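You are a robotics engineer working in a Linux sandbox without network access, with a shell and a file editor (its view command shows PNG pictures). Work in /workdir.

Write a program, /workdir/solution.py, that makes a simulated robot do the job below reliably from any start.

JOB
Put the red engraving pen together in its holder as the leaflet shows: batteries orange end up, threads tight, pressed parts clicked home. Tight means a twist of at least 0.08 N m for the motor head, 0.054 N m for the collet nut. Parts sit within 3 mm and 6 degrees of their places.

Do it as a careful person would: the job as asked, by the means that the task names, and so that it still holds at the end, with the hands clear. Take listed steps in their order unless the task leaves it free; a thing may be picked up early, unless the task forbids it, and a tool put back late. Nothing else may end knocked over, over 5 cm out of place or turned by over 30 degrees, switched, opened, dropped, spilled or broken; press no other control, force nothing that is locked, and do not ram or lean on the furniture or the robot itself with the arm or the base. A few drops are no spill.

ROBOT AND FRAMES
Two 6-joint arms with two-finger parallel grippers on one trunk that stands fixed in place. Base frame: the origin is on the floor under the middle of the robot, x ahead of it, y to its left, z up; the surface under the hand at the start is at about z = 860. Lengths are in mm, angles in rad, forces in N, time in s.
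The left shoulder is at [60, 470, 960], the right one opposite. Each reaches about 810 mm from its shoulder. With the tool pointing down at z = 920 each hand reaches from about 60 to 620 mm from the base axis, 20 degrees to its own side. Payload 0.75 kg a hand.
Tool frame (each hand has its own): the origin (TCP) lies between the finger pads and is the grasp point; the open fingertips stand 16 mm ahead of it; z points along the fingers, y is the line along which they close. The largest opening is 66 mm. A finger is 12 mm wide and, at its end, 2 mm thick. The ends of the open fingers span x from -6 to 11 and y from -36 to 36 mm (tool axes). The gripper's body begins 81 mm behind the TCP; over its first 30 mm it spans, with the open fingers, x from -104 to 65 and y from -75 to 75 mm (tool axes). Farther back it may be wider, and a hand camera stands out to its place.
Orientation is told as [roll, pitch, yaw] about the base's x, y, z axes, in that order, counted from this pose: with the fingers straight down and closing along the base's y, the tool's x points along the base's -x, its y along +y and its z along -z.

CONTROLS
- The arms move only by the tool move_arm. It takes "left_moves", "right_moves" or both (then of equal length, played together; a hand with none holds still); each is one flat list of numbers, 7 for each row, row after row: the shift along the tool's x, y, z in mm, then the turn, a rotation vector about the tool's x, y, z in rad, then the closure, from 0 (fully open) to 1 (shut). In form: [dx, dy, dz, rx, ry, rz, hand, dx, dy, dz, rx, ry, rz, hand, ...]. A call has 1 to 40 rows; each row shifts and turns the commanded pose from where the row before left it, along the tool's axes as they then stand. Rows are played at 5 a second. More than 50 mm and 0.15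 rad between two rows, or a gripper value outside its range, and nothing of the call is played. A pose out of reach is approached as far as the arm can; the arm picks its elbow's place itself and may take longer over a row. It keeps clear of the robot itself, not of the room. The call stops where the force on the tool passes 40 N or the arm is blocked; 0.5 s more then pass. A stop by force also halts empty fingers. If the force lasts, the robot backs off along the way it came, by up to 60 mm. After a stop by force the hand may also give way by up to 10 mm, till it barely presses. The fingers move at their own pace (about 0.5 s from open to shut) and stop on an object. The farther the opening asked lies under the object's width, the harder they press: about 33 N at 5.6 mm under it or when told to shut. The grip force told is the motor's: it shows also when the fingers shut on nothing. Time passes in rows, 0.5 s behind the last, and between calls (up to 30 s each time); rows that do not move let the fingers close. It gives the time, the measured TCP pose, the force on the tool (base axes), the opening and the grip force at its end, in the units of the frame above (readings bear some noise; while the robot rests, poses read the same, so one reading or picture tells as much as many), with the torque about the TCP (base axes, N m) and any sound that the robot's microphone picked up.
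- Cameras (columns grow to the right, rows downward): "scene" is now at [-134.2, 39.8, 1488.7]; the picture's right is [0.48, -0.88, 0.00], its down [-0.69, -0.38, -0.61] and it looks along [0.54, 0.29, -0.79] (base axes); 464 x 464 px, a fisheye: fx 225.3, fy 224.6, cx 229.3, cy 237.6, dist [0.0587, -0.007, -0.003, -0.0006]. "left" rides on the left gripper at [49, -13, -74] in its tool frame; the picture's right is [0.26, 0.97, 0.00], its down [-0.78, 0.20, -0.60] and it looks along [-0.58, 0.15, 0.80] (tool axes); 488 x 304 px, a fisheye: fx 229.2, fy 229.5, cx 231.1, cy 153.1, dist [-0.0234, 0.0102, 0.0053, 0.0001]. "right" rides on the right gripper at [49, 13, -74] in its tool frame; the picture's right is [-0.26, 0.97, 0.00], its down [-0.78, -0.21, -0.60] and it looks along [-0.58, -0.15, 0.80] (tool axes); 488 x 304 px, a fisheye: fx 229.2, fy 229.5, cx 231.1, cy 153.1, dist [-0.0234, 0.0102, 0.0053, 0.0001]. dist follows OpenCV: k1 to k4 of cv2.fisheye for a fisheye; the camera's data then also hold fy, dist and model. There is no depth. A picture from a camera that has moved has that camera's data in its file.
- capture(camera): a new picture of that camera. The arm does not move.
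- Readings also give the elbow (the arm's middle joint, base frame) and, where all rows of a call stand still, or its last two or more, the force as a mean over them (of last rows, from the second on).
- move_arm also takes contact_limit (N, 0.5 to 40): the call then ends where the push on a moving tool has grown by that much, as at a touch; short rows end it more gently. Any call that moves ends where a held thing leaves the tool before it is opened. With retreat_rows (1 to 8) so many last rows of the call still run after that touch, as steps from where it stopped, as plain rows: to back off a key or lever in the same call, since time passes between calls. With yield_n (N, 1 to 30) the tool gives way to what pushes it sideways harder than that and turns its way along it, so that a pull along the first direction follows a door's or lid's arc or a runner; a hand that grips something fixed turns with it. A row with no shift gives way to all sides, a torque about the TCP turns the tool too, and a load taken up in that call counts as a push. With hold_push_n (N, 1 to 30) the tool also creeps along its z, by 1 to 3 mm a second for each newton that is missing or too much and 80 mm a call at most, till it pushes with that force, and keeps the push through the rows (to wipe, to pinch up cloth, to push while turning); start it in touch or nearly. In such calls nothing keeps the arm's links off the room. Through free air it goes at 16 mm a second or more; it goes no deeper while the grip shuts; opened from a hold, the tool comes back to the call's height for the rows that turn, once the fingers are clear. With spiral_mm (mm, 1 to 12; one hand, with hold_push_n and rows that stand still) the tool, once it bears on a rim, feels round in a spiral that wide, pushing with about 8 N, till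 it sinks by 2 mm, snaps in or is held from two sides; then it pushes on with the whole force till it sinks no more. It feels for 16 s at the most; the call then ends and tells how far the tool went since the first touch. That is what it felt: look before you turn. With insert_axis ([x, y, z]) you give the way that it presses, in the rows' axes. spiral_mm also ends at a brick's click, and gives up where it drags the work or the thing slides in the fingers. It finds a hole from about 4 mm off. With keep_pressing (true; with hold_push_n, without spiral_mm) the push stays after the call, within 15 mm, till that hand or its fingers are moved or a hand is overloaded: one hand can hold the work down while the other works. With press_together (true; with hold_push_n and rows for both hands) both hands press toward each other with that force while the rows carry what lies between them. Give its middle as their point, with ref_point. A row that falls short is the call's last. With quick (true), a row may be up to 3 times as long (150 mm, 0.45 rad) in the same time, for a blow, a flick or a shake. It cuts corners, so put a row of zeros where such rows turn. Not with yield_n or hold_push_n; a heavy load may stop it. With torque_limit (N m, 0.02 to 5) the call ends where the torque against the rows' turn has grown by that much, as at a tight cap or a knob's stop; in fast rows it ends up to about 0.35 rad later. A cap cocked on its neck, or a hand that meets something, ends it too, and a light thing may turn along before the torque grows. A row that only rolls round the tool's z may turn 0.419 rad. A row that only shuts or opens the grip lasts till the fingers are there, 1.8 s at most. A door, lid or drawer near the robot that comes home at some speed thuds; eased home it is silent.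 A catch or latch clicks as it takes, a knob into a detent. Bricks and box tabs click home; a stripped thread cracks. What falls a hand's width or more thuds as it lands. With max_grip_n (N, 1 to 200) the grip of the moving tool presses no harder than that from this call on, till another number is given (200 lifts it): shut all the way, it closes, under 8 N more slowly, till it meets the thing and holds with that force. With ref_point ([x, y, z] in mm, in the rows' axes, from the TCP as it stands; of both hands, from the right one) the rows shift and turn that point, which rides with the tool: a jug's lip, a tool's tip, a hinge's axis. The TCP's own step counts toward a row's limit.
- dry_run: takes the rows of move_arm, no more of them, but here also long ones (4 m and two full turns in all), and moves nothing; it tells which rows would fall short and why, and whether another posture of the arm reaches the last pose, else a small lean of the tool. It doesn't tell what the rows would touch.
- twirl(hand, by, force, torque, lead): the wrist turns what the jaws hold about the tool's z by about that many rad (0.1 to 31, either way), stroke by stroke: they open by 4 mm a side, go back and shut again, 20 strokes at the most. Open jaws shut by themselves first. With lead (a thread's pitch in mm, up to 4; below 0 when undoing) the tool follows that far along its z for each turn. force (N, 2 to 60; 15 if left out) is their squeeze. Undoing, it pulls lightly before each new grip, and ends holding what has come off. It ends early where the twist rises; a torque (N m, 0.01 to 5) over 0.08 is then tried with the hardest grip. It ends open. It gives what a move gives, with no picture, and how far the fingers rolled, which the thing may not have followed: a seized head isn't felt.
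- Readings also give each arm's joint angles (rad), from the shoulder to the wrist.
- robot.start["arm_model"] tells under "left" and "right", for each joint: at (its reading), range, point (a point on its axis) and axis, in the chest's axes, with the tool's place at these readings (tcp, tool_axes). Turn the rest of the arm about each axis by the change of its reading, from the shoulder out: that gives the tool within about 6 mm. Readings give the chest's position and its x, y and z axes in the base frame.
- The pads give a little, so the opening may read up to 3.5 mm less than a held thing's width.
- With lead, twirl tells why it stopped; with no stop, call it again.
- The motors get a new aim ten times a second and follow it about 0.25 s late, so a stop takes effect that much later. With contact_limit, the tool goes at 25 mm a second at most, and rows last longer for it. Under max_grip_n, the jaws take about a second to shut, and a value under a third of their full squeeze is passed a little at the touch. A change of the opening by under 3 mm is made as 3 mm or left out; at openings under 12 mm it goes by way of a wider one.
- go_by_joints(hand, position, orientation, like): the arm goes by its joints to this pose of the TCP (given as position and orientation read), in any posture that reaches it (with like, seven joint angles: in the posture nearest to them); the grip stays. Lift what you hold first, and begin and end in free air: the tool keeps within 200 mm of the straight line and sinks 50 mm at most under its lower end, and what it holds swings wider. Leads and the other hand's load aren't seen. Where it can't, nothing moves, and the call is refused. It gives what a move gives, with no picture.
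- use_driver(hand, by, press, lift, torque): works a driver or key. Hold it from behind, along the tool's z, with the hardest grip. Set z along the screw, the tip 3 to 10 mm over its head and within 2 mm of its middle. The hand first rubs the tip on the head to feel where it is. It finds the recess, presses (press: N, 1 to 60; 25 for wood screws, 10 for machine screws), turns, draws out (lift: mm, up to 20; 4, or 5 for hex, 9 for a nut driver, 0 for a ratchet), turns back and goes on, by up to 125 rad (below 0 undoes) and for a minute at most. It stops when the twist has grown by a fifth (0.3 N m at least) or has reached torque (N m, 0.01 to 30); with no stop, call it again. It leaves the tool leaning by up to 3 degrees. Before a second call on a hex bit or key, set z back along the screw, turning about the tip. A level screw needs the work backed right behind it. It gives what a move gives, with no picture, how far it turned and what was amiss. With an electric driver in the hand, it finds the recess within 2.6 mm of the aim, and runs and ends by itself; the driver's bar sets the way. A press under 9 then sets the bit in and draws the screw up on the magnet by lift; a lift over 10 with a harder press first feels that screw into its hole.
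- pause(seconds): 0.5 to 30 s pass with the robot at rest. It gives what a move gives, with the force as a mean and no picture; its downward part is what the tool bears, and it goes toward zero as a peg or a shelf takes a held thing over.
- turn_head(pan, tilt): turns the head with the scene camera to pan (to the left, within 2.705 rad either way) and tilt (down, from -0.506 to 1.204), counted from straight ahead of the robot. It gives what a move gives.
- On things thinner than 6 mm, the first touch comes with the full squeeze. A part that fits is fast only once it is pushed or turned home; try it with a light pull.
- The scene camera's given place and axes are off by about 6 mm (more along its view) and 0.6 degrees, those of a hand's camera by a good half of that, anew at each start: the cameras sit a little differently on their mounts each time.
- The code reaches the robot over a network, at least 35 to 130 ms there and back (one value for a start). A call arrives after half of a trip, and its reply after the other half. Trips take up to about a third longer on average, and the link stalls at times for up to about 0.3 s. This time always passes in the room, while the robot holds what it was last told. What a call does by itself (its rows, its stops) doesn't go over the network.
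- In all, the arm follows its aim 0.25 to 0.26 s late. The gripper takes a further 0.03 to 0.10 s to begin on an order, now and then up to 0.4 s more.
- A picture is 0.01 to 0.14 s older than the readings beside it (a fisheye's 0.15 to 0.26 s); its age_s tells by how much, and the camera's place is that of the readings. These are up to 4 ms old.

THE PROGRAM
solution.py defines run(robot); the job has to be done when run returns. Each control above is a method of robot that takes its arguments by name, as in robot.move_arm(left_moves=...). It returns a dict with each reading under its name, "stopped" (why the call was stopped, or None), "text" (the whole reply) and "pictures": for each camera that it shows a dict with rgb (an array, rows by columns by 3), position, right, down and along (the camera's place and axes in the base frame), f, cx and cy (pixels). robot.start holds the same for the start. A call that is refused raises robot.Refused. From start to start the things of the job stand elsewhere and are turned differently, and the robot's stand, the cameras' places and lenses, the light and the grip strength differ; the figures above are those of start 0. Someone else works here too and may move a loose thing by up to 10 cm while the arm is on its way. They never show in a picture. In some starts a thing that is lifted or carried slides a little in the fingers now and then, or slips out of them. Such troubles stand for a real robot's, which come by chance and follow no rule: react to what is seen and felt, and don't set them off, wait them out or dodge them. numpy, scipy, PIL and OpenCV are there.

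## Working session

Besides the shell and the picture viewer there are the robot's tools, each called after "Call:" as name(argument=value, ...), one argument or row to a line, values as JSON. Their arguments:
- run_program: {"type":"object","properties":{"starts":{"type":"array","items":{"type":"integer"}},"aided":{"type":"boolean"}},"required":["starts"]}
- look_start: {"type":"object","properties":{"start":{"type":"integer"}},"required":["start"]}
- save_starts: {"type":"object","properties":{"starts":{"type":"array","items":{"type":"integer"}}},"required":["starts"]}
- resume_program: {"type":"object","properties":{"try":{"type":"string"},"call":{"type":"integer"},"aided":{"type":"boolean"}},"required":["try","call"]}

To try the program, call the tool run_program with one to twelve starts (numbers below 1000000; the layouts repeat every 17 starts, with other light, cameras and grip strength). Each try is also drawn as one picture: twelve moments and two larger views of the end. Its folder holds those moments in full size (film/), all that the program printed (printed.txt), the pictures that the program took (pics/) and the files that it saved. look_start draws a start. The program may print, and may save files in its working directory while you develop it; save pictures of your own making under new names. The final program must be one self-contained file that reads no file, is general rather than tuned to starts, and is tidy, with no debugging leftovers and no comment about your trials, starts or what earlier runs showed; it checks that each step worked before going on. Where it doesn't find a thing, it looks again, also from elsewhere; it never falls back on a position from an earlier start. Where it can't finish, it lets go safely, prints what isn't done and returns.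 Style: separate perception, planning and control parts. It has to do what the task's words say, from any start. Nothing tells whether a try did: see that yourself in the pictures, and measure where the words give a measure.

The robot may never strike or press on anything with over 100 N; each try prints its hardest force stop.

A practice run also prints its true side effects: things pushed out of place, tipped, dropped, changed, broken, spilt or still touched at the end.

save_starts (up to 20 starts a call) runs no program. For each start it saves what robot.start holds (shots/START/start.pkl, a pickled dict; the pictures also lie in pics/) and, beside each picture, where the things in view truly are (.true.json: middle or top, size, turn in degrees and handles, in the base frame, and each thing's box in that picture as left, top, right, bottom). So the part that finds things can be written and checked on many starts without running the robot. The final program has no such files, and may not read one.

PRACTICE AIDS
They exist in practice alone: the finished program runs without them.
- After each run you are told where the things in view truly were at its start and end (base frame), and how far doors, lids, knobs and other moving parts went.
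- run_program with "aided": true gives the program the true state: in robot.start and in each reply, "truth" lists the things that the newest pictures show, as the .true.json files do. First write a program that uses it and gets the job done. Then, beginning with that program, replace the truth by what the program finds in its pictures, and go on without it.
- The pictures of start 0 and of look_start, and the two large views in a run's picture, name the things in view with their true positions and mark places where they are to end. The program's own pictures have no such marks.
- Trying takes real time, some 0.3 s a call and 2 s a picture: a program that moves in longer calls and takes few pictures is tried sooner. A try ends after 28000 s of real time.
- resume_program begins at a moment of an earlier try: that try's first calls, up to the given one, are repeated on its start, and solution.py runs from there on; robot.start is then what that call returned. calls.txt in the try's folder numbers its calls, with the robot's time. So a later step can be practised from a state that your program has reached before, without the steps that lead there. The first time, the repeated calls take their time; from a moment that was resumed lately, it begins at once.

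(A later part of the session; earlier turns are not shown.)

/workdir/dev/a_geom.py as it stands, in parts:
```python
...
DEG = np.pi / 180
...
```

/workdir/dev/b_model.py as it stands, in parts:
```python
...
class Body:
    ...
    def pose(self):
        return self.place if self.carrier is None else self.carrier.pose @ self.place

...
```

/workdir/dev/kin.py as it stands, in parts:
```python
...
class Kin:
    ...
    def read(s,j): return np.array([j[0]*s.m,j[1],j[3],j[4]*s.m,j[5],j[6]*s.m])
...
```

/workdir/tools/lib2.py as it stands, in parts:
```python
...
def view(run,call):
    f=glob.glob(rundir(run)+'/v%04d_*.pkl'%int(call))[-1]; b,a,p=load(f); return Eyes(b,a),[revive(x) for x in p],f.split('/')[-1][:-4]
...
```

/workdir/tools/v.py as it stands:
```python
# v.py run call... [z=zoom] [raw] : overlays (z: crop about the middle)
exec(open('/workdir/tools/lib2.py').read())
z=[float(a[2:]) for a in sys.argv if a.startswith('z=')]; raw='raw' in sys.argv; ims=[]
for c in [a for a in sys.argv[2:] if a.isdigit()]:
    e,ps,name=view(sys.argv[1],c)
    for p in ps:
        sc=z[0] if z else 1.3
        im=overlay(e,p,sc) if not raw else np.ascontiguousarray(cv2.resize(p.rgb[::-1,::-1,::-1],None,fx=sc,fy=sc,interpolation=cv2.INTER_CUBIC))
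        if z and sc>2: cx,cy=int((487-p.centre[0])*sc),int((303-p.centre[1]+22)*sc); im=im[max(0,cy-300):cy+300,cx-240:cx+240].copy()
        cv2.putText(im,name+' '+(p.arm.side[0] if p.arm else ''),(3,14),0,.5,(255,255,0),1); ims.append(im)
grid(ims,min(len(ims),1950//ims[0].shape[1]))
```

Call:
resume_program(
  try="028_start13",
  call=393,
  aided=true,
)

```text
start 13: the program ran to its end; ended at 606 s after 62 calls; force stops 0; side effects: none; picture: runs/030_start13/film.png
truly, at the start (base frame, mm): battery barrel middle [383.0, 34.0, 917.0], turned -90.0 degrees; battery middle [383.0, 89.0, 891.0], turned -90.0 degrees; battery middle [328.0, 89.0, 891.0], turned -90.0 degrees; rubber grip sleeve middle [456.0, -201.0, 872.0], turned 97.0 degrees; motor head middle [380.0, -152.0, 902.0], turned -90.0 degrees; nose ring middle [275.0, -5.0, 873.0], turned -90.0 degrees; yellow-banded burr middle [295.0, -152.0, 893.0], turned -90.0 degrees; collet nut middle [271.0, 52.0, 877.0], turned -90.0 degrees; clear guard cap middle [321.0, -233.0, 878.0], turned -53.0 degrees; pen parts board middle [335.0, -60.0, 872.0], turned -90.0 degrees; assembly holder middle [355.0, -60.0, 890.0], turned -90.0 degrees; engraving pen leaflet middle [322.0, -509.0, 993.0], turned -90.0 degrees; polishing cloth middle [335.0, 246.0, 861.0], its own corners [[236.0, 353.0, 861.0], [225.0, 159.0, 861.0], [422.0, 146.0, 862.0], [433.0, 340.0, 862.0]], 100% lying open; heart stencil middle [530.0, -235.0, 860.0], turned -94.0 degrees; star stencil middle [535.0, -370.0, 860.0], turned -87.0 degrees; leaf stencil middle [530.0, 35.0, 860.0], turned -92.0 degrees
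truly, at the end (base frame, mm): battery barrel middle [356.0, -60.0, 929.0], turned -91.0 degrees; rubber grip sleeve middle [356.0, -60.0, 997.0], turned 44.0 degrees; motor head middle [356.0, -60.0, 1000.0], turned -80.0 degrees; nose ring middle [356.0, -60.0, 1016.0], turned -90.0 degrees; yellow-banded burr middle [296.0, -152.0, 893.0], turned -90.0 degrees; collet nut middle [272.0, 52.0, 877.0], turned -90.0 degrees; clear guard cap middle [321.0, -233.0, 878.0], turned -53.0 degrees; assembly holder middle [356.0, -60.0, 890.0], turned -91.0 degrees; pen parts board middle [336.0, -60.0, 872.0], turned -90.0 degrees; diamond stencil middle [535.0, -100.0, 860.0], turned -88.0 degrees; leaf stencil middle [530.0, 35.0, 860.0], turned -92.0 degrees; heart stencil middle [530.0, -235.0, 860.0], turned -94.0 degrees; air plant middle [691.0, -101.0, 1011.0], turned -90.0 degrees; top left drawer unit drawer middle [453.0, 35.0, 744.0], slid to 0.0 (shut 0.0, open 475.0); polishing cloth middle [335.0, 246.0, 861.0], its own corners [[236.0, 353.0, 861.0], [225.0, 159.0, 861.0], [422.0, 146.0, 862.0], [433.0, 340.0, 862.0]], 100% lying open; star stencil middle [535.0, -370.0, 860.0], turned -87.0 degrees
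truly, parts that move: top left drawer unit drawer slides from 0 (shut) to 475 (open) mm: 0 at the start, 0 to 0 on the way, 0 at the end
```

```bash
cd /workdir && ./pr 30 150
```

```text
 retreat miss [ 0.19 0.39 -0.53]
pick nose ring clearance 0.3222143899740786 slack 226.5152480979923
 glide miss [-0.03 -0.28 -0.63]
 look 404 pre cpu 0.3 l [ 0.9 -1.01 0.23 -0.41 0.17 -0.14] 0.52
 nose ring [275.47 -5.13 868.99] axis [0.13 0.01] yaw 0.0 moved [ 0.17 -0.13 -0.01 -0.01 0.13 0. ] 0.78/39
 align 405 [-0.2 -0.65 -0.9 ] [ 0.08 -0. -0.11]
 sink 405 [-0.2 -0.65 -4.9 ] [0.8 0.8 2.1]
 sink 406 [ 0.42 -0.21 -1.68] [ 0.4 -1. 1.6]
 sink 407 [ 0.3 -0.12 -0.16] [ 0.2 -0.6 3.6]
 lowered 3 [ 0.3 -0.12 -0.16]
 grip 24.1 [-0.28 -0.53 0.16]
 look 410 shut cpu 0.2 l [ 0.1 -0.43 0.47 -0.05 0.01 0.03] 0.53
 nose ring [275.51 -5.36 869. ] axis [0.05 0. ] yaw 0.0 moved [ 0.05 -0.23 0.01 0.01 -0.07 0. ] 0.69/32
 lift miss [-0.33 -0.54 -0.31]
 TRUE nose ring [276.0, -5.0, 924.0] yaw -90.0 tilt 1 [919.0, 929.0]
 look 416 hover cpu 0.6 l [ 0.16 0.54 0.31 0.15 0.04 -0.01] 0.58 r [ 0.66 0.84 -0.79 -0.58 -0.51 -0.01] 0.60
 holder [355.34 -60.24 868.95] axis [-0.02 0.01] yaw -0.7 moved [ 0.29 -0.61 0. 0. -0. -0.36] 0.00/0 0.59/68
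 barrel [355.28 -60.07 880.83] axis [0.42 0.27] yaw -1.3 moved [ 0.37 -0.82 0.03 -0.94 -0.27 -0.52] 0.00/0 0.66/28
 nose ring [ 355.53 -58.29 1064.55] axis [-0.49 -0.15] yaw 4.7 moved [ 0.27 0.6 0.36 0.13 -0.53 -0.01] 0.66/31 0.50/18
 TRUE nose ring [355.0, -60.0, 1068.0] yaw -86.0 tilt 1 [1063.0, 1073.0]
== checkpoint held call 416 t=558 real 38
 glide miss [ 0.1 0.1 -2.23]
 look 420 hover cpu 0.5 l [ 0.16 0.1 -0.42 -0.05 -0.05 -0.06] 0.61 r [-0.09 0.05 0.03 -0.04 -0.04 0. ] 0.61
 barrel [355.3 -60.07 880.84] axis [0.42 0.38] yaw -1.5 moved [ 0.02 -0.01 0.01 -0.12 -0.01 -0.19] 0.00/0 0.67/28
 nose ring [ 355.91 -58.77 1043.48] axis [-0.23 0.74] yaw 5.5 moved [-0.04 0.46 -0.25 0.04 -0.24 -0.06] 0.65/32 0.62/14
 align 420 [ 0.08 0.14 -7.45] [-0.05 0.21 0.09]
 align 421 [-0.29 -0.58 -1.74] [0.09 0.22 0.01]
 align 422 [ 1.34 0.89 -1.11] [0.22 0.11 0.16]
 align 423 [-0.46 -0.94 -1.11] [-0.07 0.03 -0.19]
 align 424 [ 0.03 -0.72 -1.67] [-0.13 -0.1 -0.1 ]
 align 425 [-0.23 0.87 -0.74] [0.32 0.17 0.15]
 align 426 [0.23 0.23 0.66] [0.03 0.09 0.08]
 sink 426 [ 0.23 0.12 -7.34] [ 0.4 -1.1 2.7]
 sink 427 [ 0.2 0.11 -5.44] [ 1.5 -0.1 3.4]
 sink 428 [ 0.28 0.34 -2.86] [ 0.7 -1.4 3.2]
 sink 429 [ 0.02 0.24 -0.55] [-0.1 -0.4 3.3]
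 peck 0 left 0.5482101595619042
 sink 429 [ 0.03 -0.01 -18.55] [-0.1 -0.4 3.3]
 sink 430 [ 0.06 -0.26 -13.42] [ 1.3 -0.7 2.7]
 sink 431 [ 0.01 -0.1 -8.85] [ 0.7 -0.5 2.7]
 sink 432 [ 0.12 -0.68 -3.4 ] [ 1.4 -0.7 2.5]
 sink 433 [-0.35 -0.14 -2.46] [-0.1 -0.6 5.2]
 sink 434 [-0.69 0.66 -2.63] [-1. -0.2 5.5]
 sink 435 [-1.06 1.54 -2.42] [ 1. -2.5 8.1]
 sink 436 [-1.19 1.71 -2.43] [ 1.2 -1.5 7.4]
 sink 437 [-1.44 1.86 -2.37] [ 0.3 -1.5 8.4]
 sink 438 [-1.8 2.8 -2.44] [ 1.2 -2.7 11.3]
left 2.4429993639879513
 look 441 in cpu 0.5 l [-0.16 0.5 -0.37 -0.11 0.21 0.02] 0.57 r [-0.19 0.41 -0.02 -0.02 -0.06 0.01] 0.60
 barrel [355.24 -59.83 880.87] axis [ 1.17 -0.86] yaw -1.5 moved [-0.06 0.25 0.02 1.23 0.75 0.02] 0.84/12 0.68/28
 nose ring [ 357.42 -61.45 1012.81] axis [ 0.59 -0.23] yaw 5.7 moved [-0.37 0.7 -0.2 2.42 1.5 -0.03] 0.48/26 0.35/13
 TRUE nose ring [358.0, -64.0, 1017.0] yaw -88.0 tilt 1 [1012.0, 1022.0]
== checkpoint on call 441 t=590 real 78
 push 4 [ 0.2 -0.4 -2.22] [0.13 0.06 0.07] [-3.5 5.9 4.8] 23.4
 push 8 [ 0.09 -0.04 -1.94] [0.33 0.17 0.18] [-2.7 5.7 11.1] 23.4
 push 12 [ 0.16 0.17 -1.76] [0.38 0.19 0.06] [-0.3 0.8 16.8] 23.4
 [445 move_arm] heard: snap
 push 16 [ 0.51 -0.14 -0.95] [ 0.33 -0.06 0.15] [ 0. 0. 20.6] 23.4
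 push 20 [ 0.41 -0.69 -0.59] [ 0.17 -0.01 0.2 ] [-3.3 5. 22.2] 23.4
 look 449 pushed cpu 0.5 l [-0.22 -0.12 -0.26 -0.05 0.05 0.01] 0.57 r [-0.05 0.14 0.04 -0.01 -0. 0.02] 0.61
 barrel [355.39 -59.79 880.9 ] axis [ 1.08 -1.04] yaw -1.4 moved [ 0.15 0.04 0.03 0.19 -0.09 0.12] 0.73/13 0.68/28
 nose ring [ 357.2 -61.5 1011.42] axis [ 1.27 -1.64] yaw 5.6 moved [-0.19 -0.25 0.29 1.21 0.5 -0.02] 0.46/25 0.43/13
 TRUE nose ring [357.0, -64.0, 1016.0] yaw -90.0 tilt 2 [1011.0, 1021.0]
 retreat miss [-1.35 0.06 5.4 ]
 look 455 free cpu 0.7 l [ 0.14 0.52 0.11 0.02 -0.09 0.04] 0.57 r [ 0.12 -0.1 0. -0.03 -0. -0.01] 0.60
 holder [355.38 -60.21 868.95] axis [-0.02 0.02] yaw -0.7 moved [ 0.03 0.03 -0. -0. -0. -0.01] 0.00/0 0.59/67
 barrel [355.55 -60.12 880.89] axis [0.4 0.51] yaw -1.5 moved [ 0.17 -0.33 -0.01 -1.55 -0.68 -0.12] 0.00/0 0.69/28
 nose ring [ 355.5 -57.97 1011.66] axis [ 0.82 -0.12] yaw 5.6 moved [-1.1 3.12 0.45 -1.51 -0.54 -0.12] 0.62/37 0.37/25
 TRUE nose ring [356.0, -60.0, 1016.0] yaw -90.0 tilt 0 [1011.0, 1020.0]
 TRUE assembly holder [356.0, -60.0, 890.0] yaw -91.0 tilt 0 [869.0, 911.0]
== checkpoint ring call 455 t=606 real 100
calls 455 real 100
 
```

```bash
cd /workdir
python tools/v.py 30 420 455 z=2; python - <<'E'
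exec(open('/workdir/tools/lib2.py').read())
e,p,_=view(30,455)
for b in e.bodies: print(b.name,b.carrier and getattr(b.carrier,'name','arm'),b.place[:3,3],b.place[:2,2]/DEG,b.pose[:3,3])
E
```

```text
board None [335. -60. 860.] [0. 0.] [335. -60. 860.]
holder board [20.38 -0.21  8.95] [-0.02  0.02] [355.38 -60.21 868.95]
barrel holder [ 0.18  0.09 11.94] [0.42 0.5 ] [355.55 -60.12 880.89]
motor head barrel [ 0.09 -0.08 86.2 ] [-0.45  0.4 ] [356.24 -59.43 967.08]
nose ring motor head [-0.68  0.77 44.6 ] [ 0.82 -1.07] [ 355.5   -57.97 1011.66]
burr board [-39.9 -91.7  14. ] [0. 0.] [ 295.1 -151.7  874. ]
collet nut board [-63.5 112.    9. ] [0. 0.] [271.5  52.  869. ]
sleeve motor head [ 0.  0. 16.] [0. 0.] [356.23 -59.17 983.08]
```

View /workdir/tmp/a.png

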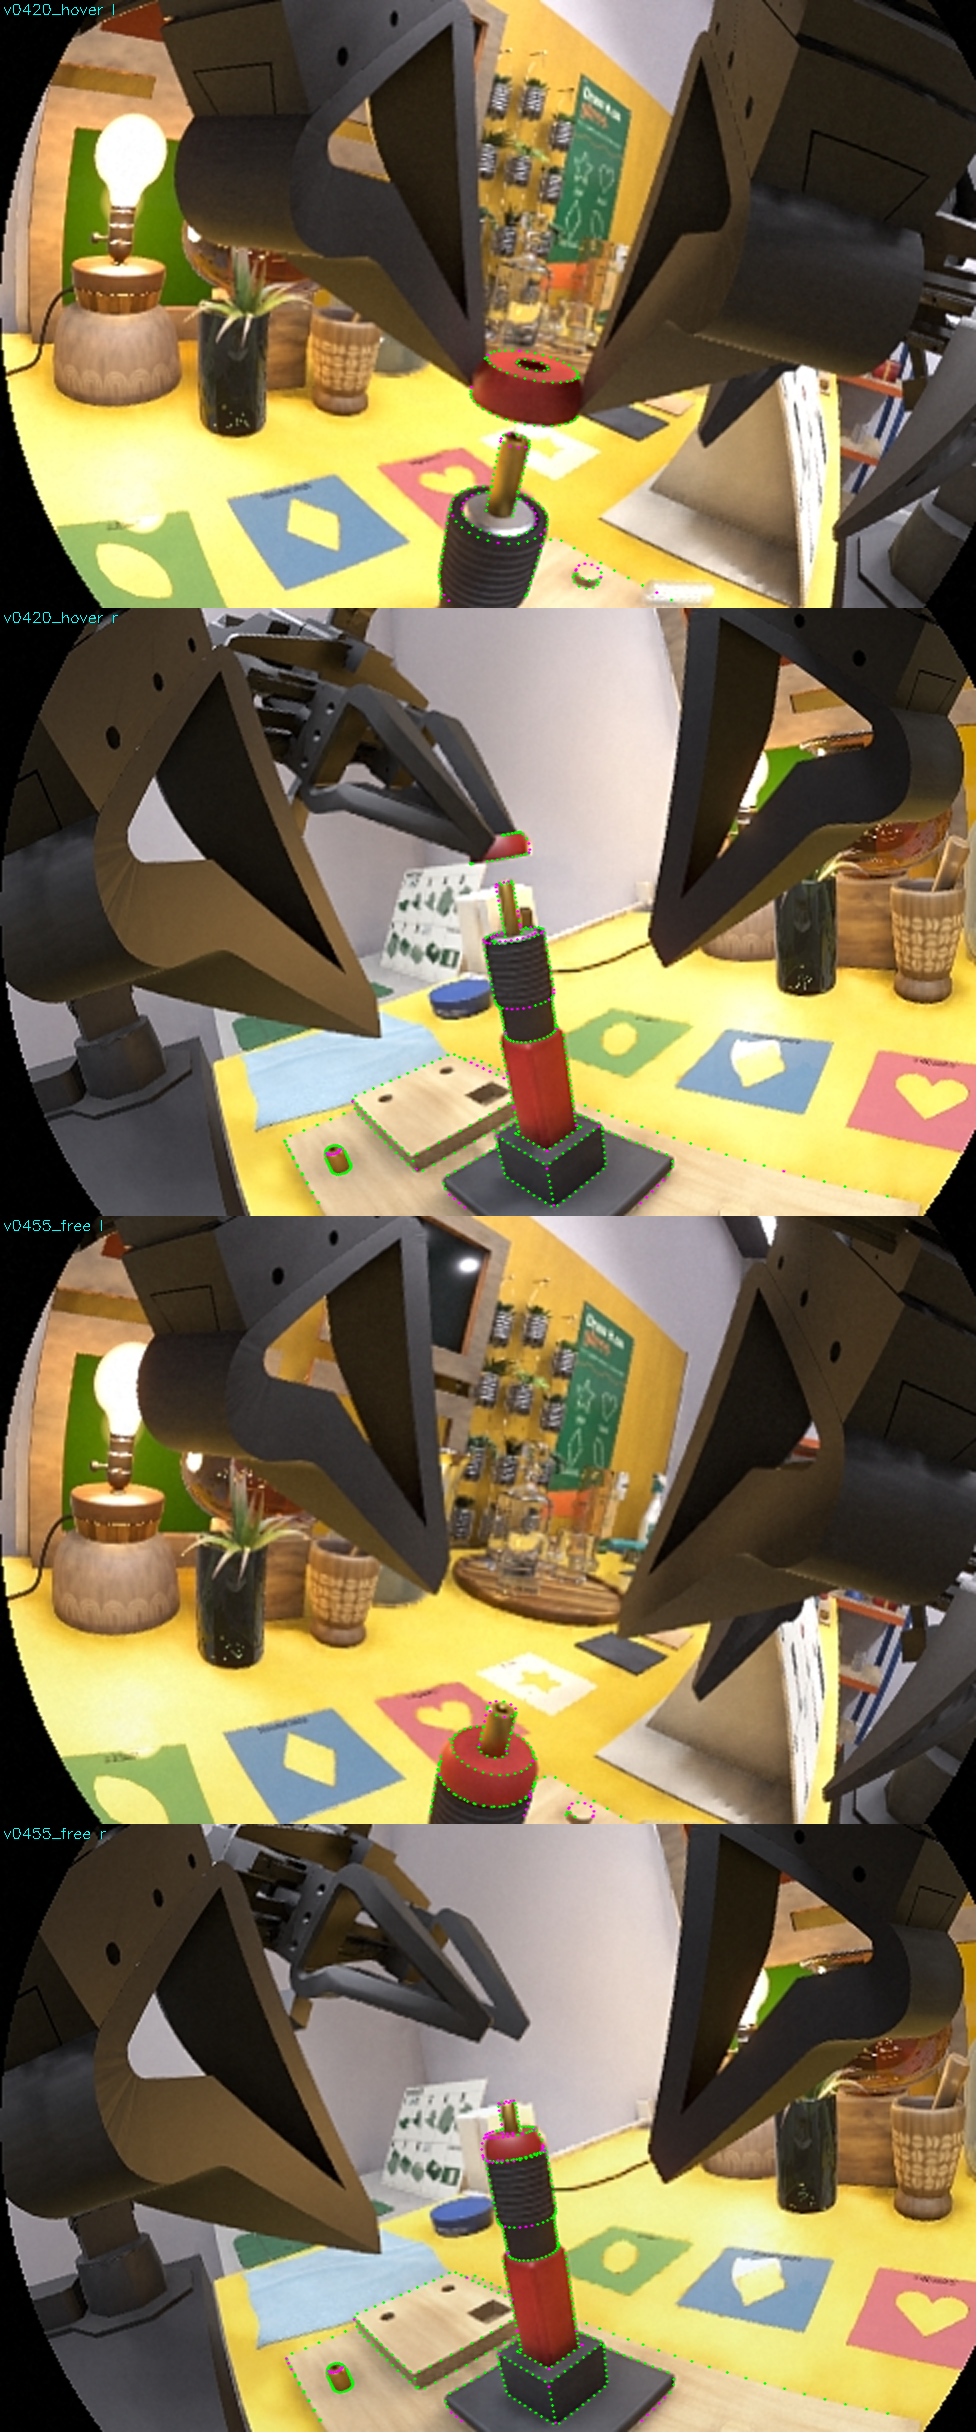

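```bash
cd /workdir && ls && ls dev && wc -l dev/*.py
```

```text
__pycache__
dev
mk
old
pics
pr
runs
shots
solution.py
start0
tmp
tools
a_geom.py
b_model.py
base.py
c_see.py
d_plan.py
e_ctrl.py
f_job.py
kin.py
vis.py
x1.py
x10.py
x11.py
x12.py
x13.py
x14.py
x15.py
x16.py
x17.py
x18.py
x19.py
x2.py
x3.py
x4.py
x5.py
x6.py
x7.py
x8.py
x9.py
xc.py
z_dev.py
  174 dev/a_geom.py
  236 dev/b_model.py
   36 dev/base.py
  338 dev/c_see.py
  187 dev/d_plan.py
  205 dev/e_ctrl.py
   55 dev/f_job.py
   32 dev/kin.py
  107 dev/vis.py
   21 dev/x1.py
   14 dev/x10.py
   11 dev/x11.py
   23 dev/x12.py
   17 dev/x13.py
   15 dev/x14.py
   12 dev/x15.py
    9 dev/x16.py
   11 dev/x17.py
   10 dev/x18.py
   16 dev/x19.py
   25 dev/x2.py
   16 dev/x3.py
   22 dev/x4.py
    7 dev/x5.py
   13 dev/x6.py
   17 dev/x7.py
   19 dev/x8.py
   18 dev/x9.py
   88 dev/xc.py
   53 dev/z_dev.py
 1807 total
```

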